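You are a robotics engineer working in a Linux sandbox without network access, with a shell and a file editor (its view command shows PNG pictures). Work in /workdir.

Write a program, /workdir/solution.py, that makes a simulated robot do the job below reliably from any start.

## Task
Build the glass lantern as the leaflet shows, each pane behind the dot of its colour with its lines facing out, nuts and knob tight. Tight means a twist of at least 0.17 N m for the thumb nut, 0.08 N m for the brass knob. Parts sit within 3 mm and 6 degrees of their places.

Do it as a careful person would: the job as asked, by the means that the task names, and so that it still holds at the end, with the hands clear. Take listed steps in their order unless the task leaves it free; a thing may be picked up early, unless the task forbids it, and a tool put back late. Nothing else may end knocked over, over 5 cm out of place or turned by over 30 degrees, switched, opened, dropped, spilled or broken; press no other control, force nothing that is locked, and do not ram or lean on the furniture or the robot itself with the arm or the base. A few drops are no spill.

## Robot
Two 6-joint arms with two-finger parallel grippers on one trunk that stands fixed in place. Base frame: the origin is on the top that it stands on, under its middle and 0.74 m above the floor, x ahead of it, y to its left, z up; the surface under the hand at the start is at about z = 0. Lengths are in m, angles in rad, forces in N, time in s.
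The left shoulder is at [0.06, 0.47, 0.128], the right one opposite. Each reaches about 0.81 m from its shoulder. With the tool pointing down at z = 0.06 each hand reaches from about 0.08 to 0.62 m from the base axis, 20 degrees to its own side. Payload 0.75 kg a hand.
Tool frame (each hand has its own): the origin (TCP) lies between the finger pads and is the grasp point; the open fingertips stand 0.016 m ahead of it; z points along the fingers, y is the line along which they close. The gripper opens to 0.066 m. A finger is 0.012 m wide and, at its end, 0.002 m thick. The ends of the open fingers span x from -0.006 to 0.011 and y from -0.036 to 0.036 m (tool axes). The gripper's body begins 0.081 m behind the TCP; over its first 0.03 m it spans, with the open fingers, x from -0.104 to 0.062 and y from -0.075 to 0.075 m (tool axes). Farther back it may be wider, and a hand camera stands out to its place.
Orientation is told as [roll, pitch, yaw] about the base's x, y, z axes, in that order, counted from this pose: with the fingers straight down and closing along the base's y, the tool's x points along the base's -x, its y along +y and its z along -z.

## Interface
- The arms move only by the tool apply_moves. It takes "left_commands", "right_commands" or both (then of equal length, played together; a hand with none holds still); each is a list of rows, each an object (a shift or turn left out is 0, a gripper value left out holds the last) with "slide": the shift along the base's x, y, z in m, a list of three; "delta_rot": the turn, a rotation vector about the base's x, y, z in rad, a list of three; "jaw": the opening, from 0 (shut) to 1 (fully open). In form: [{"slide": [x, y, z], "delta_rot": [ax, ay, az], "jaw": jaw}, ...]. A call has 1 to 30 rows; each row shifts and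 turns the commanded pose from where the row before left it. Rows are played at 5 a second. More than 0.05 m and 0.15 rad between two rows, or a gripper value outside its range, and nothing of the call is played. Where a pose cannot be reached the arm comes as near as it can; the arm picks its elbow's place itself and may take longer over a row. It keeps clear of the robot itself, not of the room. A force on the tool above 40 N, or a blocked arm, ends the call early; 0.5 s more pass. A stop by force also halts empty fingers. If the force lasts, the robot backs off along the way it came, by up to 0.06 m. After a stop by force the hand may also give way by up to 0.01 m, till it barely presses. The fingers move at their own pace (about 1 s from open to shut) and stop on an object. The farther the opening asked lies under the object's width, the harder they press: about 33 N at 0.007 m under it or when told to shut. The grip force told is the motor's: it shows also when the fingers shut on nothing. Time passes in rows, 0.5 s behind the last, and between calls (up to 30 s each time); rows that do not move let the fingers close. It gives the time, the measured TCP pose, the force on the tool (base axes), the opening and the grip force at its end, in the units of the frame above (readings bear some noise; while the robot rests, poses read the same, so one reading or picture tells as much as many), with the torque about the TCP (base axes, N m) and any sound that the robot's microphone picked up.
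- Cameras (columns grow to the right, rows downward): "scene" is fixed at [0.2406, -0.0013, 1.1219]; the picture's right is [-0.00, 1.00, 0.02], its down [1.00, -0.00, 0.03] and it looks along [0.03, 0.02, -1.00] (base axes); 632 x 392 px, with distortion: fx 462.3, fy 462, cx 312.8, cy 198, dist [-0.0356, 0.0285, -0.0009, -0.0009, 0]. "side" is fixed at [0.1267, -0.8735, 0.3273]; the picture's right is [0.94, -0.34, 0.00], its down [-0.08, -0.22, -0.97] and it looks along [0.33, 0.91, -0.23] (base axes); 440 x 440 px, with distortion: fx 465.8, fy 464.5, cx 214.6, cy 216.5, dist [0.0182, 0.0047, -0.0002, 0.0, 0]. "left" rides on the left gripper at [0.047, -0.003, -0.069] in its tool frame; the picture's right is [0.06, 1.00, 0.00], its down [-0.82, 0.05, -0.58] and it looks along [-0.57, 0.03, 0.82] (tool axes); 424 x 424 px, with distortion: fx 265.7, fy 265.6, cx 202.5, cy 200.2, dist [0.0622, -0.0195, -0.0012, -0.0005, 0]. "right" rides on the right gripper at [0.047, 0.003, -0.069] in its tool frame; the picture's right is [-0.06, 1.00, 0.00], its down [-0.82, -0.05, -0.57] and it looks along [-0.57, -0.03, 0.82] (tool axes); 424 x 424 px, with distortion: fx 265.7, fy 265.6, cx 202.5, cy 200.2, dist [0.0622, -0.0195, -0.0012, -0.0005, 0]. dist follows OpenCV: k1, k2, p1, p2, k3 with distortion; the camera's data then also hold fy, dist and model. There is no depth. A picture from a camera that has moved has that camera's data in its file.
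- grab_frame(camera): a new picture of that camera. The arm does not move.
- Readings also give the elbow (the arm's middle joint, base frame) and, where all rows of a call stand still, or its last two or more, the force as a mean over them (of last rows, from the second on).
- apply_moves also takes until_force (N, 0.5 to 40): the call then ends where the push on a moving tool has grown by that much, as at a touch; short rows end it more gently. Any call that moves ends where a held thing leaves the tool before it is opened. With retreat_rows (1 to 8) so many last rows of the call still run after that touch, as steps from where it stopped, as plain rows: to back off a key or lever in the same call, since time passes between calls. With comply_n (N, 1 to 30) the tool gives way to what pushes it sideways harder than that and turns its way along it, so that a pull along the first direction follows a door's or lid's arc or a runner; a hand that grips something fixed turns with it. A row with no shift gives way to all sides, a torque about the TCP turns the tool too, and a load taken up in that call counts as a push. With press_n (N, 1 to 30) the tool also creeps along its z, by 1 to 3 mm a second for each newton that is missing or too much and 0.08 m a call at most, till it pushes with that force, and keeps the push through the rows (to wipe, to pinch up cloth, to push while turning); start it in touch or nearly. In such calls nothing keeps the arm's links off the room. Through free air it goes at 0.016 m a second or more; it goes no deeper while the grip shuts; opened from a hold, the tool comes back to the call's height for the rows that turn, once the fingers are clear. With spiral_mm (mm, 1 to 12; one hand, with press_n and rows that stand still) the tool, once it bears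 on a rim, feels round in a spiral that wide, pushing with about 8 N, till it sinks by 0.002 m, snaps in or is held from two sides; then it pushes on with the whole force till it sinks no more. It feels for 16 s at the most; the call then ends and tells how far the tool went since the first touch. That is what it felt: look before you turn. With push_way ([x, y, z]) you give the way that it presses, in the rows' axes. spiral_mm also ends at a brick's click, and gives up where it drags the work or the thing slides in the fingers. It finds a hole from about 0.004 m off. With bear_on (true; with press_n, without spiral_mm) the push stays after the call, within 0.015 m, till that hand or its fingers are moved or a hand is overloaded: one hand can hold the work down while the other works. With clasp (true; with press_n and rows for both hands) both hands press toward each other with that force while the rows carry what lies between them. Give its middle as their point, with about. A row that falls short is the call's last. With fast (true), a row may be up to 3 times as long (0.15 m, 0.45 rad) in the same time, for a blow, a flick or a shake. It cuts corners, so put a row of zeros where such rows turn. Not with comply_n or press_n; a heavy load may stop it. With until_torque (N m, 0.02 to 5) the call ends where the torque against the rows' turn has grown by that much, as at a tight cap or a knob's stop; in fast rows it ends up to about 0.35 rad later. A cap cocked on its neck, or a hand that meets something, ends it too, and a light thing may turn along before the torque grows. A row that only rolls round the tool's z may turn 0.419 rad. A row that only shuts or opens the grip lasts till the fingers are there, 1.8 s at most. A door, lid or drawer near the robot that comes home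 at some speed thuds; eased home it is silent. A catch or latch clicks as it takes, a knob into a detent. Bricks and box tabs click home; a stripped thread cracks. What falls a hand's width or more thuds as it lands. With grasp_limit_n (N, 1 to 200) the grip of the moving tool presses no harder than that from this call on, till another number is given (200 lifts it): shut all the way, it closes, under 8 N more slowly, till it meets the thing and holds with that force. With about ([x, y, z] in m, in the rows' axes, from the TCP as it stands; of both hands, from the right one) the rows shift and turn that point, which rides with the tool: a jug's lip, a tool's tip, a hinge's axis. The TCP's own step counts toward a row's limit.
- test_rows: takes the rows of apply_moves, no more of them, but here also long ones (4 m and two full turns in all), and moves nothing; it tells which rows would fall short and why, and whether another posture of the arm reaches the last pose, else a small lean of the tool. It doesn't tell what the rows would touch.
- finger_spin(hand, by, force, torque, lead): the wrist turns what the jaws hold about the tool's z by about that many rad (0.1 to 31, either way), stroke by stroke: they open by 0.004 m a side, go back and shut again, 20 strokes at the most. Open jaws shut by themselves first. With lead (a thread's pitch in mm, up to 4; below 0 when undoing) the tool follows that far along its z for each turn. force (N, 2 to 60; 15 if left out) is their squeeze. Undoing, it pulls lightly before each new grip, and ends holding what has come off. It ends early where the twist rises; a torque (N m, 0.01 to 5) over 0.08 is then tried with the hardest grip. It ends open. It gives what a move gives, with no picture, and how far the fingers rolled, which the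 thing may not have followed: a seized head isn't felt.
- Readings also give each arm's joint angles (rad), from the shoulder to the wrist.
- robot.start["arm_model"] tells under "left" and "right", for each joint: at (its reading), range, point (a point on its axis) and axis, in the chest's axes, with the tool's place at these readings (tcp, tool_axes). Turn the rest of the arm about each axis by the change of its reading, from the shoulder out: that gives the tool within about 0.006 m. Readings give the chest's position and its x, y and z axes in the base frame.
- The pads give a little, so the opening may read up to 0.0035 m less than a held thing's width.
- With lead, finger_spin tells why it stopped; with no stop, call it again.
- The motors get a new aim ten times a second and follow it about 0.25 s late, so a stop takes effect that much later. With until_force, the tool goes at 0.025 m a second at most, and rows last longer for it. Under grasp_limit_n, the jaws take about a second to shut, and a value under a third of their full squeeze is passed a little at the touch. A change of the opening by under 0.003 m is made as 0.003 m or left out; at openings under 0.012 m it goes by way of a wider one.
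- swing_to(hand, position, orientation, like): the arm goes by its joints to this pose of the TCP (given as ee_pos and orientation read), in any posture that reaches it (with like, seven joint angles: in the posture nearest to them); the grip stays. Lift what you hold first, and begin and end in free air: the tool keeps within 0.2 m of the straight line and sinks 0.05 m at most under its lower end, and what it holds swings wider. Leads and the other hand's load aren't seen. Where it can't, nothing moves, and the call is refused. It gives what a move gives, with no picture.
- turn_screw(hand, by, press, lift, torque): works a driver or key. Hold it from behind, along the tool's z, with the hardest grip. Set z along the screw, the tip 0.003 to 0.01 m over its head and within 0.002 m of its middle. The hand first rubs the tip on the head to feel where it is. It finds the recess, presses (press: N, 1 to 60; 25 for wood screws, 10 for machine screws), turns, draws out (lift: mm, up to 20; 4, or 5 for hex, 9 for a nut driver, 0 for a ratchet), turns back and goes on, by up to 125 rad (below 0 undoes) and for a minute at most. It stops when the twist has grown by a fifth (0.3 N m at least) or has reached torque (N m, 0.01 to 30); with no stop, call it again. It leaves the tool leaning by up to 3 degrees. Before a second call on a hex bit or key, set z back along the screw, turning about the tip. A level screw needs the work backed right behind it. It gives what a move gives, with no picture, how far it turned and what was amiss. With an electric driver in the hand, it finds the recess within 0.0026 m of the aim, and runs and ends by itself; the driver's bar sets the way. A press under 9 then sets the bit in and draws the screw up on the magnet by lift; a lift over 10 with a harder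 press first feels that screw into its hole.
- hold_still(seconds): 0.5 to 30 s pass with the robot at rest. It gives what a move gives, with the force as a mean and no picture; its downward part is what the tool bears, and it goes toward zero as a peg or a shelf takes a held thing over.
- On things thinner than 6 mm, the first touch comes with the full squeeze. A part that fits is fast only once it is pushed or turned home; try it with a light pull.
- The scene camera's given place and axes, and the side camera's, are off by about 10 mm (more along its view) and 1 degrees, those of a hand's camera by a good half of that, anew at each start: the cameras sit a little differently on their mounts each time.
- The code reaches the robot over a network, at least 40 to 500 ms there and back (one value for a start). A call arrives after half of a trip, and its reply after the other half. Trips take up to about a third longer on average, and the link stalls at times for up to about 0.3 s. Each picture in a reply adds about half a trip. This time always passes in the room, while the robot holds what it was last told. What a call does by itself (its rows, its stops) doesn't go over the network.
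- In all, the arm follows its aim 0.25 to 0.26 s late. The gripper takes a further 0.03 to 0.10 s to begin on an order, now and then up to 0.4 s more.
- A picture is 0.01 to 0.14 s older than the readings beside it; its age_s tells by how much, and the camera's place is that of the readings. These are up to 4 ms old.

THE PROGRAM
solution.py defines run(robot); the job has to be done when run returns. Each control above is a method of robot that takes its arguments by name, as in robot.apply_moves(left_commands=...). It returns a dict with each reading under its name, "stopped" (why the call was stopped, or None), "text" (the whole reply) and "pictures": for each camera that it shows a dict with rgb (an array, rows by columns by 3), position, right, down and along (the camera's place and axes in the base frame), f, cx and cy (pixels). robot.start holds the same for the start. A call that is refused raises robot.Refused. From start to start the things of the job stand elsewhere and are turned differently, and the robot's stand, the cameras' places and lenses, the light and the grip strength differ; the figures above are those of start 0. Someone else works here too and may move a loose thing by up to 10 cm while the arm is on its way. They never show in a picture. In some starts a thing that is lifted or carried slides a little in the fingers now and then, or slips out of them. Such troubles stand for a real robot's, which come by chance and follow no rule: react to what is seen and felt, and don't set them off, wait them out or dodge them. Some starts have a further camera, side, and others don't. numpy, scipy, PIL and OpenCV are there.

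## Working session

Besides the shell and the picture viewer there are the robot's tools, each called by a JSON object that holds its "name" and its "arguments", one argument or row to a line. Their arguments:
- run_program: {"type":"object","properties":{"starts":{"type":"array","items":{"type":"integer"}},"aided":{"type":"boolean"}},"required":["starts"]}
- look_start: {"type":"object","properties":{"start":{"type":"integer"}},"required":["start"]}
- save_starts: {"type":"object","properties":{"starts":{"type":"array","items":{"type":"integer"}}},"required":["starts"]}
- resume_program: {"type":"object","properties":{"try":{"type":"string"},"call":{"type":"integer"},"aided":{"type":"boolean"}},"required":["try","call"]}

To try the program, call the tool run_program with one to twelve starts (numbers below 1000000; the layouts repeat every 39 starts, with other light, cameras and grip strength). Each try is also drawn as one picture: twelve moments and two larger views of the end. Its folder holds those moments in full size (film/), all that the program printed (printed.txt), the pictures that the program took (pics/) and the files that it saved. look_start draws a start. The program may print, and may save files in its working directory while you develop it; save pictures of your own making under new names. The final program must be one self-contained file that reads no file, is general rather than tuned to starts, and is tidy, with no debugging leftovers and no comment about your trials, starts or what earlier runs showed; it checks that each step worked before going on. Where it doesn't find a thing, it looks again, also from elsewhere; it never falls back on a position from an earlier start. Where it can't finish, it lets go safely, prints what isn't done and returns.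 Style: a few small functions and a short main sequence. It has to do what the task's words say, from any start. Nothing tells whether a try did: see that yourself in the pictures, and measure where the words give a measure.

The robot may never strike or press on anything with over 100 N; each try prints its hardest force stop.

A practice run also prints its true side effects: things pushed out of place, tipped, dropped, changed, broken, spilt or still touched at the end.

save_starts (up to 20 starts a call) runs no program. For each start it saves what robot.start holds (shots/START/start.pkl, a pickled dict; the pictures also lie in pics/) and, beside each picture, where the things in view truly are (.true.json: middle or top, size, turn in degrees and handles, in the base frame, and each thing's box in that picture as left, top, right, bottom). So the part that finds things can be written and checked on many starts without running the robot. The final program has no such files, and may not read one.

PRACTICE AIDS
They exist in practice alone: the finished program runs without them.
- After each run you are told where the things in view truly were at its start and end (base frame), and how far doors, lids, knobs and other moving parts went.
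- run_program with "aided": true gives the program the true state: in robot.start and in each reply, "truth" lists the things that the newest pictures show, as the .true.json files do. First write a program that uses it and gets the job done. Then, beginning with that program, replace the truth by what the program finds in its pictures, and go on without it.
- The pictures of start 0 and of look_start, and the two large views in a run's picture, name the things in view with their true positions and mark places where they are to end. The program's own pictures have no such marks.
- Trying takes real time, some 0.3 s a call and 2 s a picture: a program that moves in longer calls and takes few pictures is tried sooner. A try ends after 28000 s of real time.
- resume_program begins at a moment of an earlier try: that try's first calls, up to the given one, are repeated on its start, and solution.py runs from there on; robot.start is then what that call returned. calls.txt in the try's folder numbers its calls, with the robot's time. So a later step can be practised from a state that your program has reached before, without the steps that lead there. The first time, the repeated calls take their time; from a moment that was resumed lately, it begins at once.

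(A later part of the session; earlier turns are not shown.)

View /workdir/tmp/m1.png

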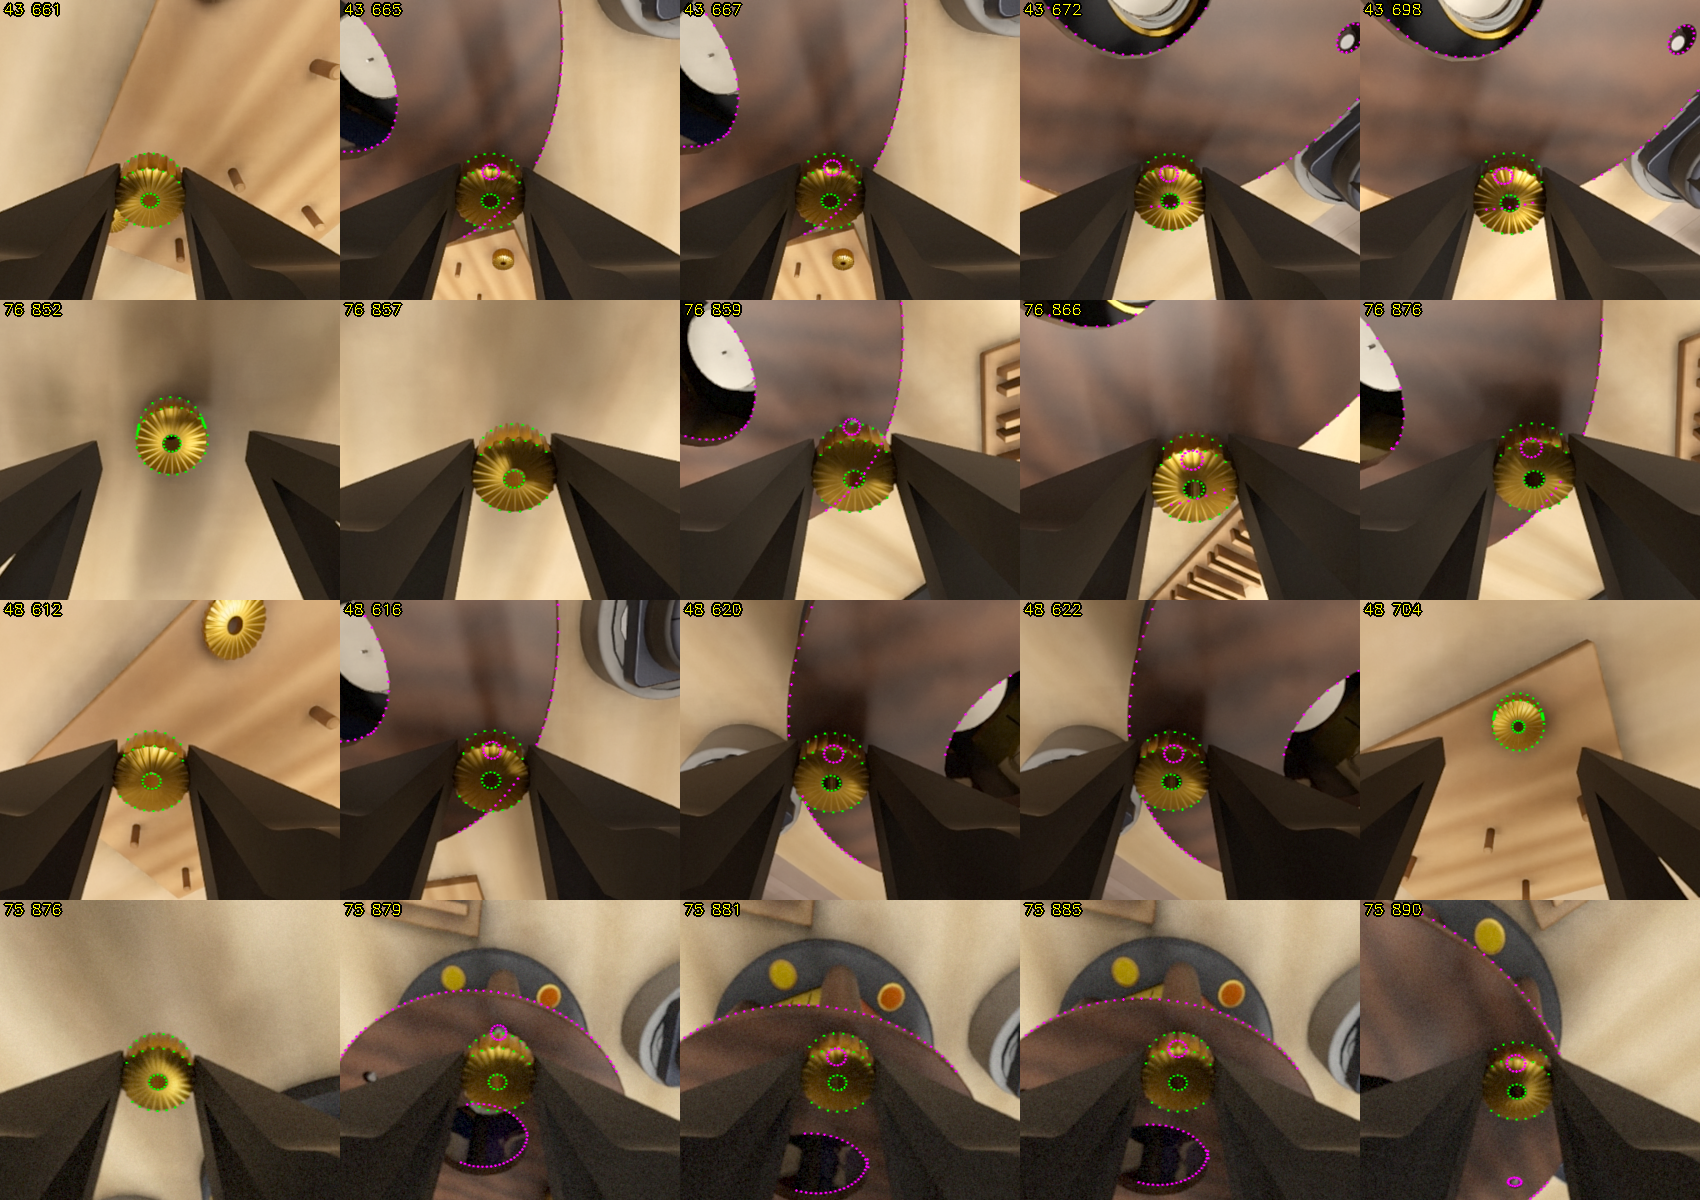

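```bash
cd /workdir; wc -l src/* dev/*; cat build.sh
```

```text
   141 src/a_geometry.py
   188 src/b_arm.py
   171 src/c_vision.py
   118 src/d_shapes.py
    65 src/e_calibrate.py
    99 src/f_bench.py
   275 src/g_find.py
   226 src/h_handle.py
   149 src/i_base.py
   290 src/j_build.py
    62 dev/bundle.py
    37 dev/cal1.py
    34 dev/cal2.py
    38 dev/cal3.py
    30 dev/cal4.py
    54 dev/common.py
   116 dev/dev.py
    69 dev/dims.py
    84 dev/dry.py
    11 dev/e1.py
    12 dev/e2.py
    13 dev/e3.py
    28 dev/e4.py
    29 dev/e5.py
    39 dev/fric.py
    46 dev/fric2.py
    57 dev/hooks.py
    51 dev/lab.py
    26 dev/lag.py
    35 dev/lanes.py
    76 dev/lib0.py
    31 dev/minisim.py
     5 dev/mk.py
    12 dev/q1.py
    15 dev/q2.py
    14 dev/q3.py
    34 dev/q4.py
    13 dev/q5.py
    29 dev/stiff.py
    12 dev/top.py
    29 dev/trace.py
    88 dev/vis0.py
    70 dev/x1.py
   108 dev/x2.py
    32 dev/x3.py
    19 dev/x4.py
    17 dev/x5.py
    19 dev/x6.py
    22 dev/x_reach.py
    48 dev/xlib.py
    58 dev/y1.py
    32 dev/y1lib.py
    26 dev/y2.py
    31 dev/y3.py
    84 dev/y4.py
  3517 total
#!/bin/bash
# usage: build.sh [dev files...]   (no argument: the final program)
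cd /workdir; cat src/*.py "$@" > solution.py; python3 -m py_compile solution.py && wc -l solution.py
```

```bash
cd /workdir; cat src/a_geometry.py src/b_arm.py
```

```text
"""Builds the glass lantern with two arms, guided by 3-D outline models fitted to the pictures.

Poses are 4 x 4 matrices in the base frame. A part's own origin is the middle of its underside.
"""
import collections
import copy
import functools
import itertools

import cv2
import numpy as np
from numpy.linalg import inv, norm
from scipy import ndimage
from scipy.optimize import least_squares, linear_sum_assignment
from scipy.spatial import ConvexHull
from scipy.spatial.transform import Rotation

X, Y, Z = np.eye(3)
DOWN = np.diag([-1.0, 1.0, -1.0])
SIXTH = np.pi / 3


class Trouble(Exception):
    """A step did not work out."""


# ---------------------------------------------------------------- geometry

def rot(vector):
    return cv2.Rodrigues(np.array(vector, float))[0]


def pose(position=(0, 0, 0), axes=np.eye(3)):
    T = np.eye(4)
    T[:3, :3], T[:3, 3] = axes, position
    return T


def motion(six):
    return pose(six[:3], rot(six[3:]))


def six_of(T):
    return np.r_[T[:3, 3], Rotation.from_matrix(T[:3, :3]).as_rotvec()]


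def upright(position, yaw=0.0):
    return pose(position, rot(Z * yaw))


def lifted(T, height):
    return pose(Z * height) @ T


def turned_about(T, pivot, vector):
    return pose(pivot, rot(vector)) @ pose(-pivot) @ T


def carry(T, points):
    return points @ T[:3, :3].T + T[:3, 3]


def heading(angle):
    return np.stack([np.cos(angle), np.sin(angle), np.zeros_like(angle)], -1)


def bearing(vector):
    return np.arctan2(vector[1], vector[0])


def wrap(angle, period=2 * np.pi):
    return (angle + period / 2) % period - period / 2


def apart(A, B):
    """Level distance between the origins of two poses."""
    return norm(A[:2, 3] - B[:2, 3])


def tool_axes(azimuth, lean=np.zeros(3)):
    """Fingers down and the camera facing the azimuth, then tipped by the level rotation vector lean."""
    return rot(lean) @ rot(Z * azimuth) @ DOWN


def tipping(towards, angle):
    """The lean that points the fingers by an angle towards an azimuth."""
    return angle * heading(towards - np.pi / 2)


def lean_of(T):
    axis = np.cross(-Z, T[:3, 2])
    return axis * np.arctan2(norm(axis), -T[2, 2]) / max(norm(axis), 1e-12)


class Solid:
    """A convex body, kept as its bounding planes and as points along its edges."""

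    def __init__(self, corners):
        corners = np.array(corners, float)
        hull = ConvexHull(corners)
        self.planes = hull.equations[np.unique(hull.equations.round(6), axis=0, return_index=True)[1]]
        touches = np.abs(corners @ self.planes[:, :3].T + self.planes[:, 3]) < 1e-6
        points = np.vstack([np.linspace(corners[i], corners[j], 2 + int(norm(corners[i] - corners[j]) / 0.01))
                            for i, j in itertools.combinations(hull.vertices, 2)
                            if (touches[i] & touches[j]).sum() > 1])
        self.points = points[np.unique((points / 0.006).round(), axis=0, return_index=True)[1]]
        self.middle = corners.mean(0)
        self.radius = norm(corners - self.middle, axis=1).max()

    def at(self, T):
        moved = copy.copy(self)
        moved.planes, moved.points, moved.middle = self.planes @ inv(T), carry(T, self.points), carry(T, self.middle)
        return moved

    def distance(self, points):
        return (points @ self.planes[:, :3].T + self.planes[:, 3]).max(-1)

    def hides(self, points, eye, margin):
        """Which of the points lie behind the body, grown by the margin, as seen from the eye."""
        outside = points @ self.planes[:, :3].T + self.planes[:, 3] - margin
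        rate = (eye - points) @ self.planes[:, :3].T
        crossing = -outside / np.where(rate == 0, 1e-12, rate)
        return np.where(rate < 0, crossing, 0).max(1).clip(0) < np.where(rate < 0, 1, crossing).min(1).clip(None, 1)


def box(xs, ys, zs):
    return Solid(list(itertools.product(xs, ys, zs)))


def lathe(profile, at=np.zeros(3), sides=12):
    """A convex body of revolution from (radius, height) pairs."""
    around = heading(np.arange(sides) * 2 * np.pi / sides)
    return Solid(np.vstack([at + r * around + z * Z for r, z in profile]))


def gap(bodies, obstacles, enough=0.03):
    """The least distance between two lists of solids, as far as it is less than enough."""
    for a, b in itertools.product(bodies, obstacles):
        if b.distance(a.middle) - a.radius < enough and a.distance(b.middle) - b.radius < enough:
            enough = min(enough, a.distance(b.points).min(), b.distance(a.points).min())
    return enough


# ---------------------------------------------------------------- the arms

JOINT_LOW = np.array([-3.0, -1.5, 0.2, -2.8, 0.3, -3.02])
JOINT_HIGH = np.array([3.0, 1.36, 2.8, 2.8, 2.12, 3.02])
WRIST_REACH = 0.595
OPEN = 0.066
FINGER = Solid([(x * half, y, z) for half, ys, z in [(0.0065, (0, 0.002), 0.016), (0.03, (0.002, 0.025), -0.048),
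                                                     (0.022, (0.002, 0.028), -0.081)] for x in (-1, 1) for y in ys])
HAND = [box((-0.033, 0.033), (-0.078, 0.078), (-0.112, -0.081)),
        box((-0.045, 0.045), (-0.05, 0.05), (-0.24, -0.112)),
        box((0.03, 0.063), (-0.013, 0.013), (-0.11, -0.066)),
        box((-0.105, -0.03), (-0.025, 0.025), (-0.15, -0.09))]
HAND_POINTS = np.vstack([FINGER.points * [side, side, 1] + side * 0.03 * Y for side in (1, -1)] + [part.points for part in HAND])


def fingers(T, opening):
    return [FINGER.at(T @ pose(side * opening / 2 * Y, np.diag([side, side, 1]))) for side in (1, -1)]


def hand(T, opening):
    return fingers(T, opening) + [solid.at(T) for solid in HAND]


def friction(q):
    """The middle and the half width of the band within which a joint does not follow its command."""
    forearm = np.sin(q[1] + q[2])
    load = np.sin(q[1]) + forearm
    return (np.array([0, 3.8 * forearm - 18 * load, -6.8 * forearm, 0, 0, 0]) / 1000,
            np.array([2.2, 4.3 + 10.5 * load, 8.5, 1.7, 4.5, 2]) / 1000)


def give(q):
    """How far the commands must lie beyond the joints for each newton that the upright tool pushes down with."""
    forearm = np.sin(q[1] + q[2])
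    return np.array([0, np.sin(q[1]) + forearm, forearm, 0, 0, 0]) * 0.0023


def rows_between(A, B):
    slide, turn = B[:3, 3] - A[:3, 3], six_of(B @ inv(A))[3:]
    count = 1 + int(max(norm(slide) / 0.048, norm(turn) / 0.145))
    return [{"slide": list(slide / count), "delta_rot": list(turn / count)} for _ in range(count)]


class Arm:
    """One arm, moved in true poses: its joint offsets and its friction are made up for here."""

    def __init__(self, robot, side):
        self.robot, self.side = robot, side
        model = robot.start["arm_model"][side]
        chain = np.vstack([np.array(model["point"])[[1, 3, 5]], model["tcp"]])
        self.shoulder = chain[0] + robot.start["chest position"]
        self.links = norm(np.diff(chain, axis=0), axis=1)
        self.foot = lathe([(0.117, 0), (0.117, 0.07), (0.09, 0.095)], self.shoulder * [1, 1, 0], 24)
        self.offsets, self.shift = np.zeros(6), np.zeros(3)
        self.sightings = []
        self.held = None
        self.grip = None
        self.read(robot.start)
        self.bracket = inv(self.tcp) @ camera_pose(robot.start["pictures"][side])
        self.mount = self.bracket
        self.aim = self.resting_aim

    def forward(self, q):
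        T = pose(self.shoulder, rot(Z * q[0]) @ rot(Y * q[1])) @ pose(Z * self.links[0], rot(Y * q[2]))
        return T @ pose(Z * self.links[1], rot(Z * q[3]) @ rot(Y * q[4])) @ pose(Z * self.links[2], rot(Z * q[5]))

    def wrist(self, T):
        return T[:3, 3] - self.links[2] * T[:3, 2] - self.shoulder

    def joints(self, T):
        wrist, (upper, fore, _) = self.wrist(T), self.links
        elbow = np.arccos(np.clip((wrist @ wrist - upper ** 2 - fore ** 2) / (2 * upper * fore), -1, 1))
        pitch = np.arctan2(norm(wrist[:2]), wrist[2]) - np.arctan2(fore * np.sin(elbow), upper + fore * np.cos(elbow))
        M = (rot(Z * bearing(wrist)) @ rot(Y * (pitch + elbow))).T @ T[:3, :3]
        return np.array([bearing(wrist), pitch, elbow, np.arctan2(M[1, 2], M[0, 2]),
                         np.arccos(np.clip(M[2, 2], -1, 1)), np.arctan2(M[2, 1], -M[2, 0])])

    def readings_for(self, T):
        return wrap(self.joints(T) - self.offsets)

    def reaches(self, T):
        """Whether the joints allow a pose, and the robot does not take it to be too near the arm's own foot."""
        q = self.readings_for(T)
        if self.foot.distance(T[:3, 3]) < 0.1 and self.foot.distance(carry(self.forward(q), HAND_POINTS)).min() < 0:
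            return False
        return norm(self.wrist(T)) < WRIST_REACH + 0.001 and (JOINT_LOW < q).all() and (q < JOINT_HIGH).all()

    def within_reach(self, T, pivot=None):
        """The pose, tipped about the pivot just as far as the arm needs to get there."""
        pivot = T[:3, 3] if pivot is None else pivot
        for _ in range(40):
            wrist = self.wrist(T)
            excess = norm(wrist) - WRIST_REACH
            if excess < 1e-4:
                break
            gain = np.cross(wrist / norm(wrist), wrist + self.shoulder - pivot) * [1, 1, 0]
            T = turned_about(T, pivot, gain / norm(gain) * min(0.05, excess / norm(gain)))
        return T

    def span(self, points):
        """The level distance from the shoulder."""
        return norm((points - self.shoulder)[..., :2], axis=-1)

    def radial(self, position):
        return bearing(position - self.shoulder)

    @property
    def tcp(self):
        return self.forward(self.q + self.offsets)

    @property
    def resting_aim(self):
        """About where the robot itself sets the joints' commands, at the start and after a stop."""
        return self.q + 1.2 * friction(self.q)[0]

    def read(self, reply):
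        axes = Rotation.from_euler("xyz", reply[self.side + "_orientation"]).as_matrix() @ DOWN
        self.reading = pose(reply[self.side + "_ee_pos"], axes)
        self.q = self.joints(pose(self.shift) @ self.reading)
        self.opening = reply[self.side + "_gripper_width"]
        self.reply = reply
        self.carry_along()

    def carry_along(self):
        if self.held:
            self.held.pose = self.tcp @ self.grip

    def attitude(self, T):
        """A pose as position, lean and an azimuth that counts whole turns the way the wrist joint does."""
        lean, q = lean_of(T), self.readings_for(T)
        azimuth = bearing((rot(-lean) @ T[:3, :3] @ DOWN)[:, 0])
        return np.r_[T[:3, 3], lean, q[0] - q[5] + wrap(azimuth - q[0] + q[5])]

    def line(self, A, B, stride=0.035):
        """Evenly spaced poses from A (left out) to B."""
        a, b = self.attitude(A), self.attitude(B)
        count = 1 + int(max(norm((b - a)[:3]) / stride, norm((b - a)[3:]) / 0.12))
        return [self.within_reach(pose(s[:3], tool_axes(s[6], s[3:6]))) for s in np.linspace(a, b, count + 1)[1:]]

    def command(self, rows, **options):
        self.read(self.robot.apply_moves(**{self.side + "_commands": rows}, **options))
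        if self.reply["stopped"] or "out of reach" in self.reply["text"]:
            self.aim = self.resting_aim
            return False
        return True

    def play(self, aims, opening=None, pause=1, **options):
        """Takes the joints' commands through the aims; tells whether nothing stopped it."""
        rows = []
        for aim in aims:
            rows += rows_between(self.forward(self.aim), self.forward(aim))
            self.aim = aim
        rows += [{"slide": [0, 0, 0]} for _ in range(pause)]
        if opening is not None:
            rows[0]["jaw"] = opening / OPEN
        return all(self.command(rows[first:first + 30], **options) for first in range(0, len(rows), 30))

    def follow(self, path, opening=None, learn=0.3):
        """Moves through the poses, and learns this share of what the arm is left off the last one."""
        aims, q = [], self.q
        for T in path:
            goal = self.readings_for(T)
            sag, band = friction(goal)
            aims.append(goal + sag + np.clip(20 * (goal - q), -band, band))
            q = (q + goal) / 2
        if not self.play(aims, opening):
            raise Trouble(self.reply["stopped"] or "the %s arm does not get there" % self.side)
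        self.aim = self.aim - learn * (goal - self.q)

    def go(self, *goals, stride=0.035, **options):
        """Moves in straight lines through the goals, easing into the last."""
        path = [self.tcp]
        for goal in goals:
            path += self.line(path[-1], goal, stride)
        a, b = self.attitude(path[-2]), self.attitude(path[-1])
        if norm(a - b) > 0.008:
            path[-1:-1] = [pose(s[:3], tool_axes(s[6], s[3:6])) for s in (b + 0.4 * (a - b), b + 0.1 * (a - b))]
        self.follow(path[1:], **options)

    def relax(self):
        """Takes back any push, by commanding the pose that the arm is in."""
        self.follow([self.tcp], learn=0)

    def jaws(self, opening, force=None):
        limit = {} if force is None else {"grasp_limit_n": force}
        self.command([{"jaw": opening / OPEN}], **limit)
```

```bash
cd /workdir; cat src/c_vision.py src/d_shapes.py
```

```text
# ---------------------------------------------------------------- pictures

def camera_pose(picture):
    axes = np.array([picture["right"], picture["down"], picture["along"]]).T
    return pose(picture["position"], Rotation.from_matrix(axes).as_matrix())


def sample(image, uv):
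    uv = uv.astype(np.float32)
    return cv2.remap(image, uv[..., 0], uv[..., 1], cv2.INTER_CUBIC, borderMode=cv2.BORDER_REPLICATE)


def grain_of(image, faint):
    """How clearly an edge runs through each pixel, as a vector at twice the angle of its normal."""
    smooth = np.log(cv2.GaussianBlur(image.clip(0), (0, 0), 0.7) + 40)
    gx, gy = (cv2.Sobel(smooth, cv2.CV_32F, *order) for order in ((1, 0), (0, 1)))
    xx, yy, xy = (cv2.transform(a * b, np.ones((1, 3))) for a, b in ((gx, gx), (gy, gy), (gx, gy)))
    return np.dstack([xx - yy, 2 * xy]) / (xx + yy + faint)[..., None]


def tint_of(rgb):
    """Red over green, green over blue, and brightness, as logarithms."""
    return np.log(rgb.clip(0) + 12) @ np.array([[1, 0, 0], [-1, 1, 1], [0, -1, 0]], np.float32)


class View:
    """A picture with its lens, its camera's pose and the bodies that may hide what is behind them."""

    def __init__(self, picture):
        self.image = picture["rgb"].astype(np.float32)
        self.focal = np.array([picture["f"], picture.get("fy", picture["f"])])
        self.centre = np.array([picture["cx"], picture["cy"]])
        self.distortion = np.array(picture.get("dist", np.zeros(5)), float)
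        self.pose = camera_pose(picture)
        self.blinds = []

    def project(self, points):
        p = carry(inv(self.pose), points)
        x, y = np.moveaxis(p[..., :2] / np.maximum(p[..., 2:], 1e-3), -1, 0).clip(-3, 3)
        k1, k2, p1, p2, k3 = self.distortion
        r = np.minimum(x * x + y * y, 2)
        bulge = 1 + r * (k1 + r * (k2 + r * k3))
        return self.centre + self.focal * np.stack([x * bulge + 2 * p1 * x * y + p2 * (r + 2 * x * x),
                                                    y * bulge + 2 * p2 * x * y + p1 * (r + 2 * y * y)], -1)

    def rays(self, uv):
        flat = cv2.undistortPoints(((uv - self.centre) / self.focal).reshape(-1, 1, 2), np.eye(3), self.distortion)
        return np.c_[flat.reshape(-1, 2), np.ones(len(flat))] @ self.pose[:3, :3].T

    def grain(self):
        return cv2.GaussianBlur(grain_of(self.image, 0.1), (0, 0), 1.2)

    def unhidden(self):
        """A mask of the pixels that the blinds leave free."""
        height, width = self.image.shape[:2]
        uv = np.stack(np.meshgrid(np.arange(2.0, width, 4), np.arange(2.0, height, 4)), -1)
        free = self.shows(self.pose[:3, 3] + self.rays(uv)).reshape(uv.shape[:2]).astype(np.float32)
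        return cv2.resize(cv2.erode(free, np.ones((3, 3))), (width, height))

    def frames(self, uv):
        return ((uv > 3) & (uv < np.array(self.image.shape[1::-1]) - 4)).all(-1)

    def shows(self, points, others=()):
        seen = self.frames(self.project(points))
        for solid in self.blinds + list(others):
            seen[seen] = ~solid.hides(points[seen], self.pose[:3, 3], 0.0015 if solid in self.blinds else 0.0005)
        return seen


# An outline is an array with a row for each point on an edge: the point, the edge's direction, a direction
# across it, and whether the picture gets brighter (1) or darker (-1) that way, or may do either (0).

def circle(radius, height, count, change=0, at=np.zeros(3)):
    angles = (np.arange(count) + 0.5) * 2 * np.pi / count
    out = heading(angles)
    return np.c_[at + radius * out + height * Z, heading(angles + np.pi / 2), out, np.full(count, change)]


def segment(a, b, across, count, change=0):
    a, b = np.array(a, float), np.array(b, float)
    share = (np.arange(count)[:, None] + 0.5) / count
    return np.c_[a + share * (b - a), np.tile(np.r_[(b - a) / norm(b - a), across, change], (count, 1))]


def flanks(profile, eye, count, change=0, at=np.zeros(3)):
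    """The silhouette of a body of revolution."""
    lines, eye = [np.zeros((0, 10))], eye - at
    for (r0, z0), (r1, z1) in zip(profile, profile[1:]):
        cosine = (r0 + (r1 - r0) * (eye[2] - z0) / (z1 - z0 + 1e-9)) / (norm(eye[:2]) + 1e-9)
        for side in (1, -1) if abs(cosine) < 1 else ():
            out = heading(bearing(eye) + side * np.arccos(cosine))
            lines.append(segment(at + r0 * out + z0 * Z, at + r1 * out + z1 * Z, out, count, change))
    return np.vstack(lines)


def outline_in(view, shape, T, others=()):
    """What a view shows of a shape's outline at a pose: points, pixels, normals and brightness changes."""
    eye = carry(inv(T), view.pose[:3, 3])
    outline = shape.outline(eye)
    for solid in () if shape.clear else shape.solids:
        outline = outline[~solid.hides(outline[:, :3], eye, -0.0002)]
    outline = outline[view.shows(carry(T, outline[:, :3]), others)]
    points = carry(T, outline[:, :3])
    uv = view.project(points)
    along, across = (view.project(points + 1e-4 * outline[:, i:i + 3] @ T[:3, :3].T) - uv for i in (3, 6))
    normal = along[:, ::-1] * [1, -1] / (norm(along, axis=1, keepdims=True) + 1e-12)
    return points, uv, normal * np.where((normal * across).sum(1) < 0, -1, 1)[:, None], outline[:, 9]


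def nearest_edges(view, uv, normal, change, span):
    """For each pixel, how far along its normal the likeliest edge lies, and how clear that edge is."""
    steps = np.arange(-span - 1, span + 1.01, 0.5)
    line = uv[:, None] + steps[:, None] * normal[:, None]
    profile = sum(sample(view.image, line + side * normal[:, None, ::-1] * [1, -1]) for side in (-1, 0, 1)) / 3
    slope = profile[:, 2:] - profile[:, :-2]
    strength = norm(slope, axis=2) * (change[:, None] * slope.sum(2) >= 0)
    strength *= 100 / (profile[:, 1:-1].max(2).clip(0) + 40)
    before, peak, after, steps = strength[:, :-2], strength[:, 1:-1], strength[:, 2:], steps[2:-2]
    score = np.minimum(peak, 25) * ((peak >= before) & (peak > after)) * np.exp(-(steps / span) ** 2)
    best = np.arange(len(uv)), score.argmax(1)
    bend = np.minimum(before[best] - 2 * peak[best] + after[best], -1e-6)
    clarity = np.clip((peak[best] - 3) / 12, 0, 1) * (score[best] > 0)
    return (steps[best[1]] + 0.25 * (before[best] - after[best]) / bend) * (clarity > 0), clarity


def fit(views, shape, T, freedom, frame=None, spans=(8, 5, 3, 2, 2), others=()):
    """Shifts and turns a pose till the shape's outline lies on the edges in the views.

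    The freedom is the expected error along and about the frame's axes. Gives the new pose, the share of the
    outline that found an edge, and the information matrix."""
    frame = T if frame is None else frame
    local, prior, x = inv(frame) @ T, np.diag(1 / np.array(freedom) ** 2), np.zeros(6)
    for span in spans:
        moved, rows = frame @ motion(x), []
        for view in views:
            points, uv, normal, change = outline_in(view, shape, moved @ local, others)
            if len(points):
                pull = np.stack([((view.project(points + 1e-5 * axis) - uv) * normal).sum(1) / 1e-5
                                 for axis in moved[:3, :3].T], 1)
                rows.append(np.c_[pull, np.cross(carry(inv(moved), points), pull),
                                  np.stack(nearest_edges(view, uv, normal, change, span), 1)])
        if sum(map(len, rows)) < 10:
            return T, 0.0, prior
        rows = np.vstack(rows)
        J, offset, clarity, dx = rows[:, :6], rows[:, 6], rows[:, 7], np.zeros(6)
        for _ in range(4):
            weight = 2 * clarity / (1 + (3 * (offset - J @ dx) / span) ** 2) ** 2
            information = J.T @ (J * weight[:, None]) + prior
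            dx = np.linalg.solve(information, J.T @ (weight * offset) - prior @ x)
        x += dx
    return frame @ motion(x) @ local, np.mean((np.abs(offset - J @ dx) < 1) * np.sqrt(clarity)), information


def scan(views, shape, T, reach, others=(), count=4):
    """The shifts of a pose, up to the reach along each axis, that put most of the outline on edges."""
    step = min(3 * norm(view.pose[:3, 3] - carry(T, shape.solids[0].middle)) / view.focal[0] for view in views)
    axes = [np.linspace(-r, r, 1 + 2 * min(int(r / step + 0.5), 16)) * (r > step / 2) for r in reach]
    shifts = np.stack(np.meshgrid(*axes, indexing="ij"), -1)
    score = np.zeros(shifts.shape[:3])
    for view in views:
        points, _, normal, _ = outline_in(view, shape, T, others)
        for point, (nx, ny) in list(zip(points, normal))[::1 + len(points) // 150]:
            u, v = np.moveaxis(view.project(point + shifts).round().astype(int), -1, 0)
            grain = view.grain[v.clip(0, len(view.grain) - 1), u.clip(0, view.grain.shape[1] - 1)]
            score += grain @ [nx * nx - ny * ny, 2 * nx * ny]
    peaks = score == ndimage.maximum_filter(score, 3)
    return [pose(shift) @ T for shift in shifts[peaks][np.argsort(-score[peaks])[:count]]]


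# ---------------------------------------------------------------- the parts

COLOURS = ["red", "orange", "yellow", "green", "blue", "purple"]
BASE_RADIUS, BASE_TOP, RAIL_TOP = 0.0954, 0.02, 0.0246
POST_HEIGHT, PANE_HEIGHT, RING_HEIGHT = 0.106, 0.1, 0.008
RING_RADIUS, RING_BORE, ROD_CIRCLE = 0.088, 0.03, 0.072
PANE_CIRCLE = ROD_CIRCLE * np.cos(SIXTH / 2)
RODS = [ROD_CIRCLE * heading((k + 0.5) * SIXTH) for k in range(6)]
ROD_TOPS = [0.131, 0.143] * 3


class Shape:
    def __init__(self, outline, *solids, clear=False):
        self.outline, self.solids, self.clear = outline, solids, clear


def rim(radius, near, far, eye, count, change=0):
    """A circle that lies at one height on the eye's side, and at another beyond."""
    line = circle(radius, far, count, change)
    line[line[:, 6:9] @ eye > radius, 2] = near
    return line


def base_outline(eye):
    lines = [rim(BASE_RADIUS, 0.0017, BASE_TOP - 0.0033, eye, 90, 1)]
    for k in range(6):
        out, along = heading(k * SIXTH), heading(k * SIXTH + np.pi / 2)
        lines.append(circle(0.0096, BASE_TOP + 0.0003, 14, -1, 0.08 * out))
        for side in (1, -1):
            middle = (PANE_CIRCLE + side * 0.002) * out + RAIL_TOP * Z
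            lines.append(segment(middle - 0.026 * along, middle + 0.026 * along, side * out, 8, -1))
    return np.vstack(lines)


def post_outline(eye):
    """The grooves open a sixth of a turn to either side of the post's x axis."""
    skin = np.vstack([circle(0.012, POST_HEIGHT, 40), circle(0.012, 0, 24),
                      flanks([(0.012, 0), (0.012, POST_HEIGHT)], eye, 20)])
    lines, top = [circle(0.0034, POST_HEIGHT, 14, 1)], POST_HEIGHT * Z
    for angle in (SIXTH, -SIXTH):
        out, along = heading(angle), heading(angle + np.pi / 2)
        skin = skin[skin[:, 6:9] @ out < 0.95]
        lines.append(segment(0.006 * out - 0.003 * along + top, 0.006 * out + 0.003 * along + top, out, 6))
        for wall in (0.0035 * along, -0.0035 * along):
            lines.append(segment(0.0067 * out + wall + top, 0.011 * out + wall + top, -wall / norm(wall), 6))
            lines.append(segment(0.0115 * out + wall, 0.0115 * out + wall + top, -wall / norm(wall), 6))
    return np.vstack(lines + [skin])


def pane_outline(eye):
    """The lined face looks along the pane's y axis."""
    lines, top = [], PANE_HEIGHT * Z
    for side in (1, -1):
        face, end = side * 0.003 * Y, side * 0.029 * X
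        for level in (0 * Z, top):
            lines.append(segment(level + face - 0.028 * X, level + face + 0.028 * X, side * Y, 16))
            lines.append(segment(level + end - 0.002 * Y, level + end + 0.002 * Y, side * X, 4))
        lines += [segment(end + edge, end + edge + top, side * X, 12) for edge in (face, -face)]
    return np.vstack(lines)


def ring_outline(eye):
    lines = [rim(RING_RADIUS, 0.0006, RING_HEIGHT - 0.0006, eye, 160), rim(RING_BORE, RING_HEIGHT, 0, eye, 60)]
    return np.vstack(lines + [circle(0.0036, RING_HEIGHT, 16, 1, rod) for rod in RODS])


def cup_outline(eye):
    foot = circle(0.0242, 0, 36)
    return np.vstack([foot[foot[:, 6:9] @ eye > 0.025], circle(0.025, 0.032, 36), circle(0.0219, 0.032, 36),
                      circle(0.022, 0.0055, 36), flanks([(0.0242, 0), (0.025, 0.032)], eye, 8)])


def turned_shape(profiles, circles):
    """A shape from convex (radius, height) profiles and its sharp rims as (radius, height)."""
    rims = [circle(r, z, 12 + int(r * 900)) for r, z in circles]
    return Shape(lambda eye: np.vstack(rims + [flanks(profile, eye, 8) for profile in profiles]),
                 *[lathe(profile, sides=16) for profile in profiles])


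SHAPES = {
    "base": Shape(base_outline, lathe([(BASE_RADIUS, 0), (BASE_RADIUS, BASE_TOP - 0.0033)], sides=24),
                  *[lathe([(0.003, BASE_TOP), (0.003, top)], rod, 6) for rod, top in zip(RODS, ROD_TOPS)]),
    "cup": Shape(cup_outline, lathe([(0.0242, 0), (0.025, 0.032)], sides=16), clear=True),
    "candle": turned_shape([[(0.02, 0), (0.02, 0.0485)]], [(0.02, 0), (0.02, 0.0485)]),
    "post": Shape(post_outline, lathe([(0.012, 0), (0.012, POST_HEIGHT)])),
    "pane": Shape(pane_outline, box((-0.029, 0.029), (-0.003, 0.003), (0, PANE_HEIGHT))),
    "ring": Shape(ring_outline, lathe([(RING_RADIUS, 0), (RING_RADIUS, RING_HEIGHT)], sides=36), clear=True),
    "nut": turned_shape([[(0.0125, 0), (0.0125, 0.012)]], [(0.0125, 0), (0.0125, 0.012), (0.003, 0.012)]),
    "cap": turned_shape([[(0.034, 0.006), (0.034, 0.0075)], [(0.0213, 0), (0.0213, 0.0267)],
                         [(0.026, 0.0267), (0.003, 0.0376)], [(0.003, 0.0376), (0.003, 0.0445)]],
                        [(0.034, 0.0075), (0.026, 0.0267)]),
    "knob": turned_shape([[(0.0085, 0), (0.0085, 0.0105)], [(0.0125, 0.0105), (0.0125, 0.023), (0.001, 0.0295)]],
                         [(0.0085, 0), (0.0125, 0.0105), (0.0125, 0.023)]),
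}


class Part:
    def __init__(self, kind, T, colour=None):
        self.kind, self.pose, self.colour = kind, T, colour
        self.seated, self.seat = kind == "base", None

    @property
    def radius(self):
        return norm(self.shape.solids[0].points[:, :2], axis=1).max()

    @property
    def shape(self):
        return SHAPES[self.kind]

    @property
    def solids(self):
        return [solid.at(self.pose) for solid in self.shape.solids]


def solids_of(parts):
    return [solid for part in parts for solid in part.solids]
```

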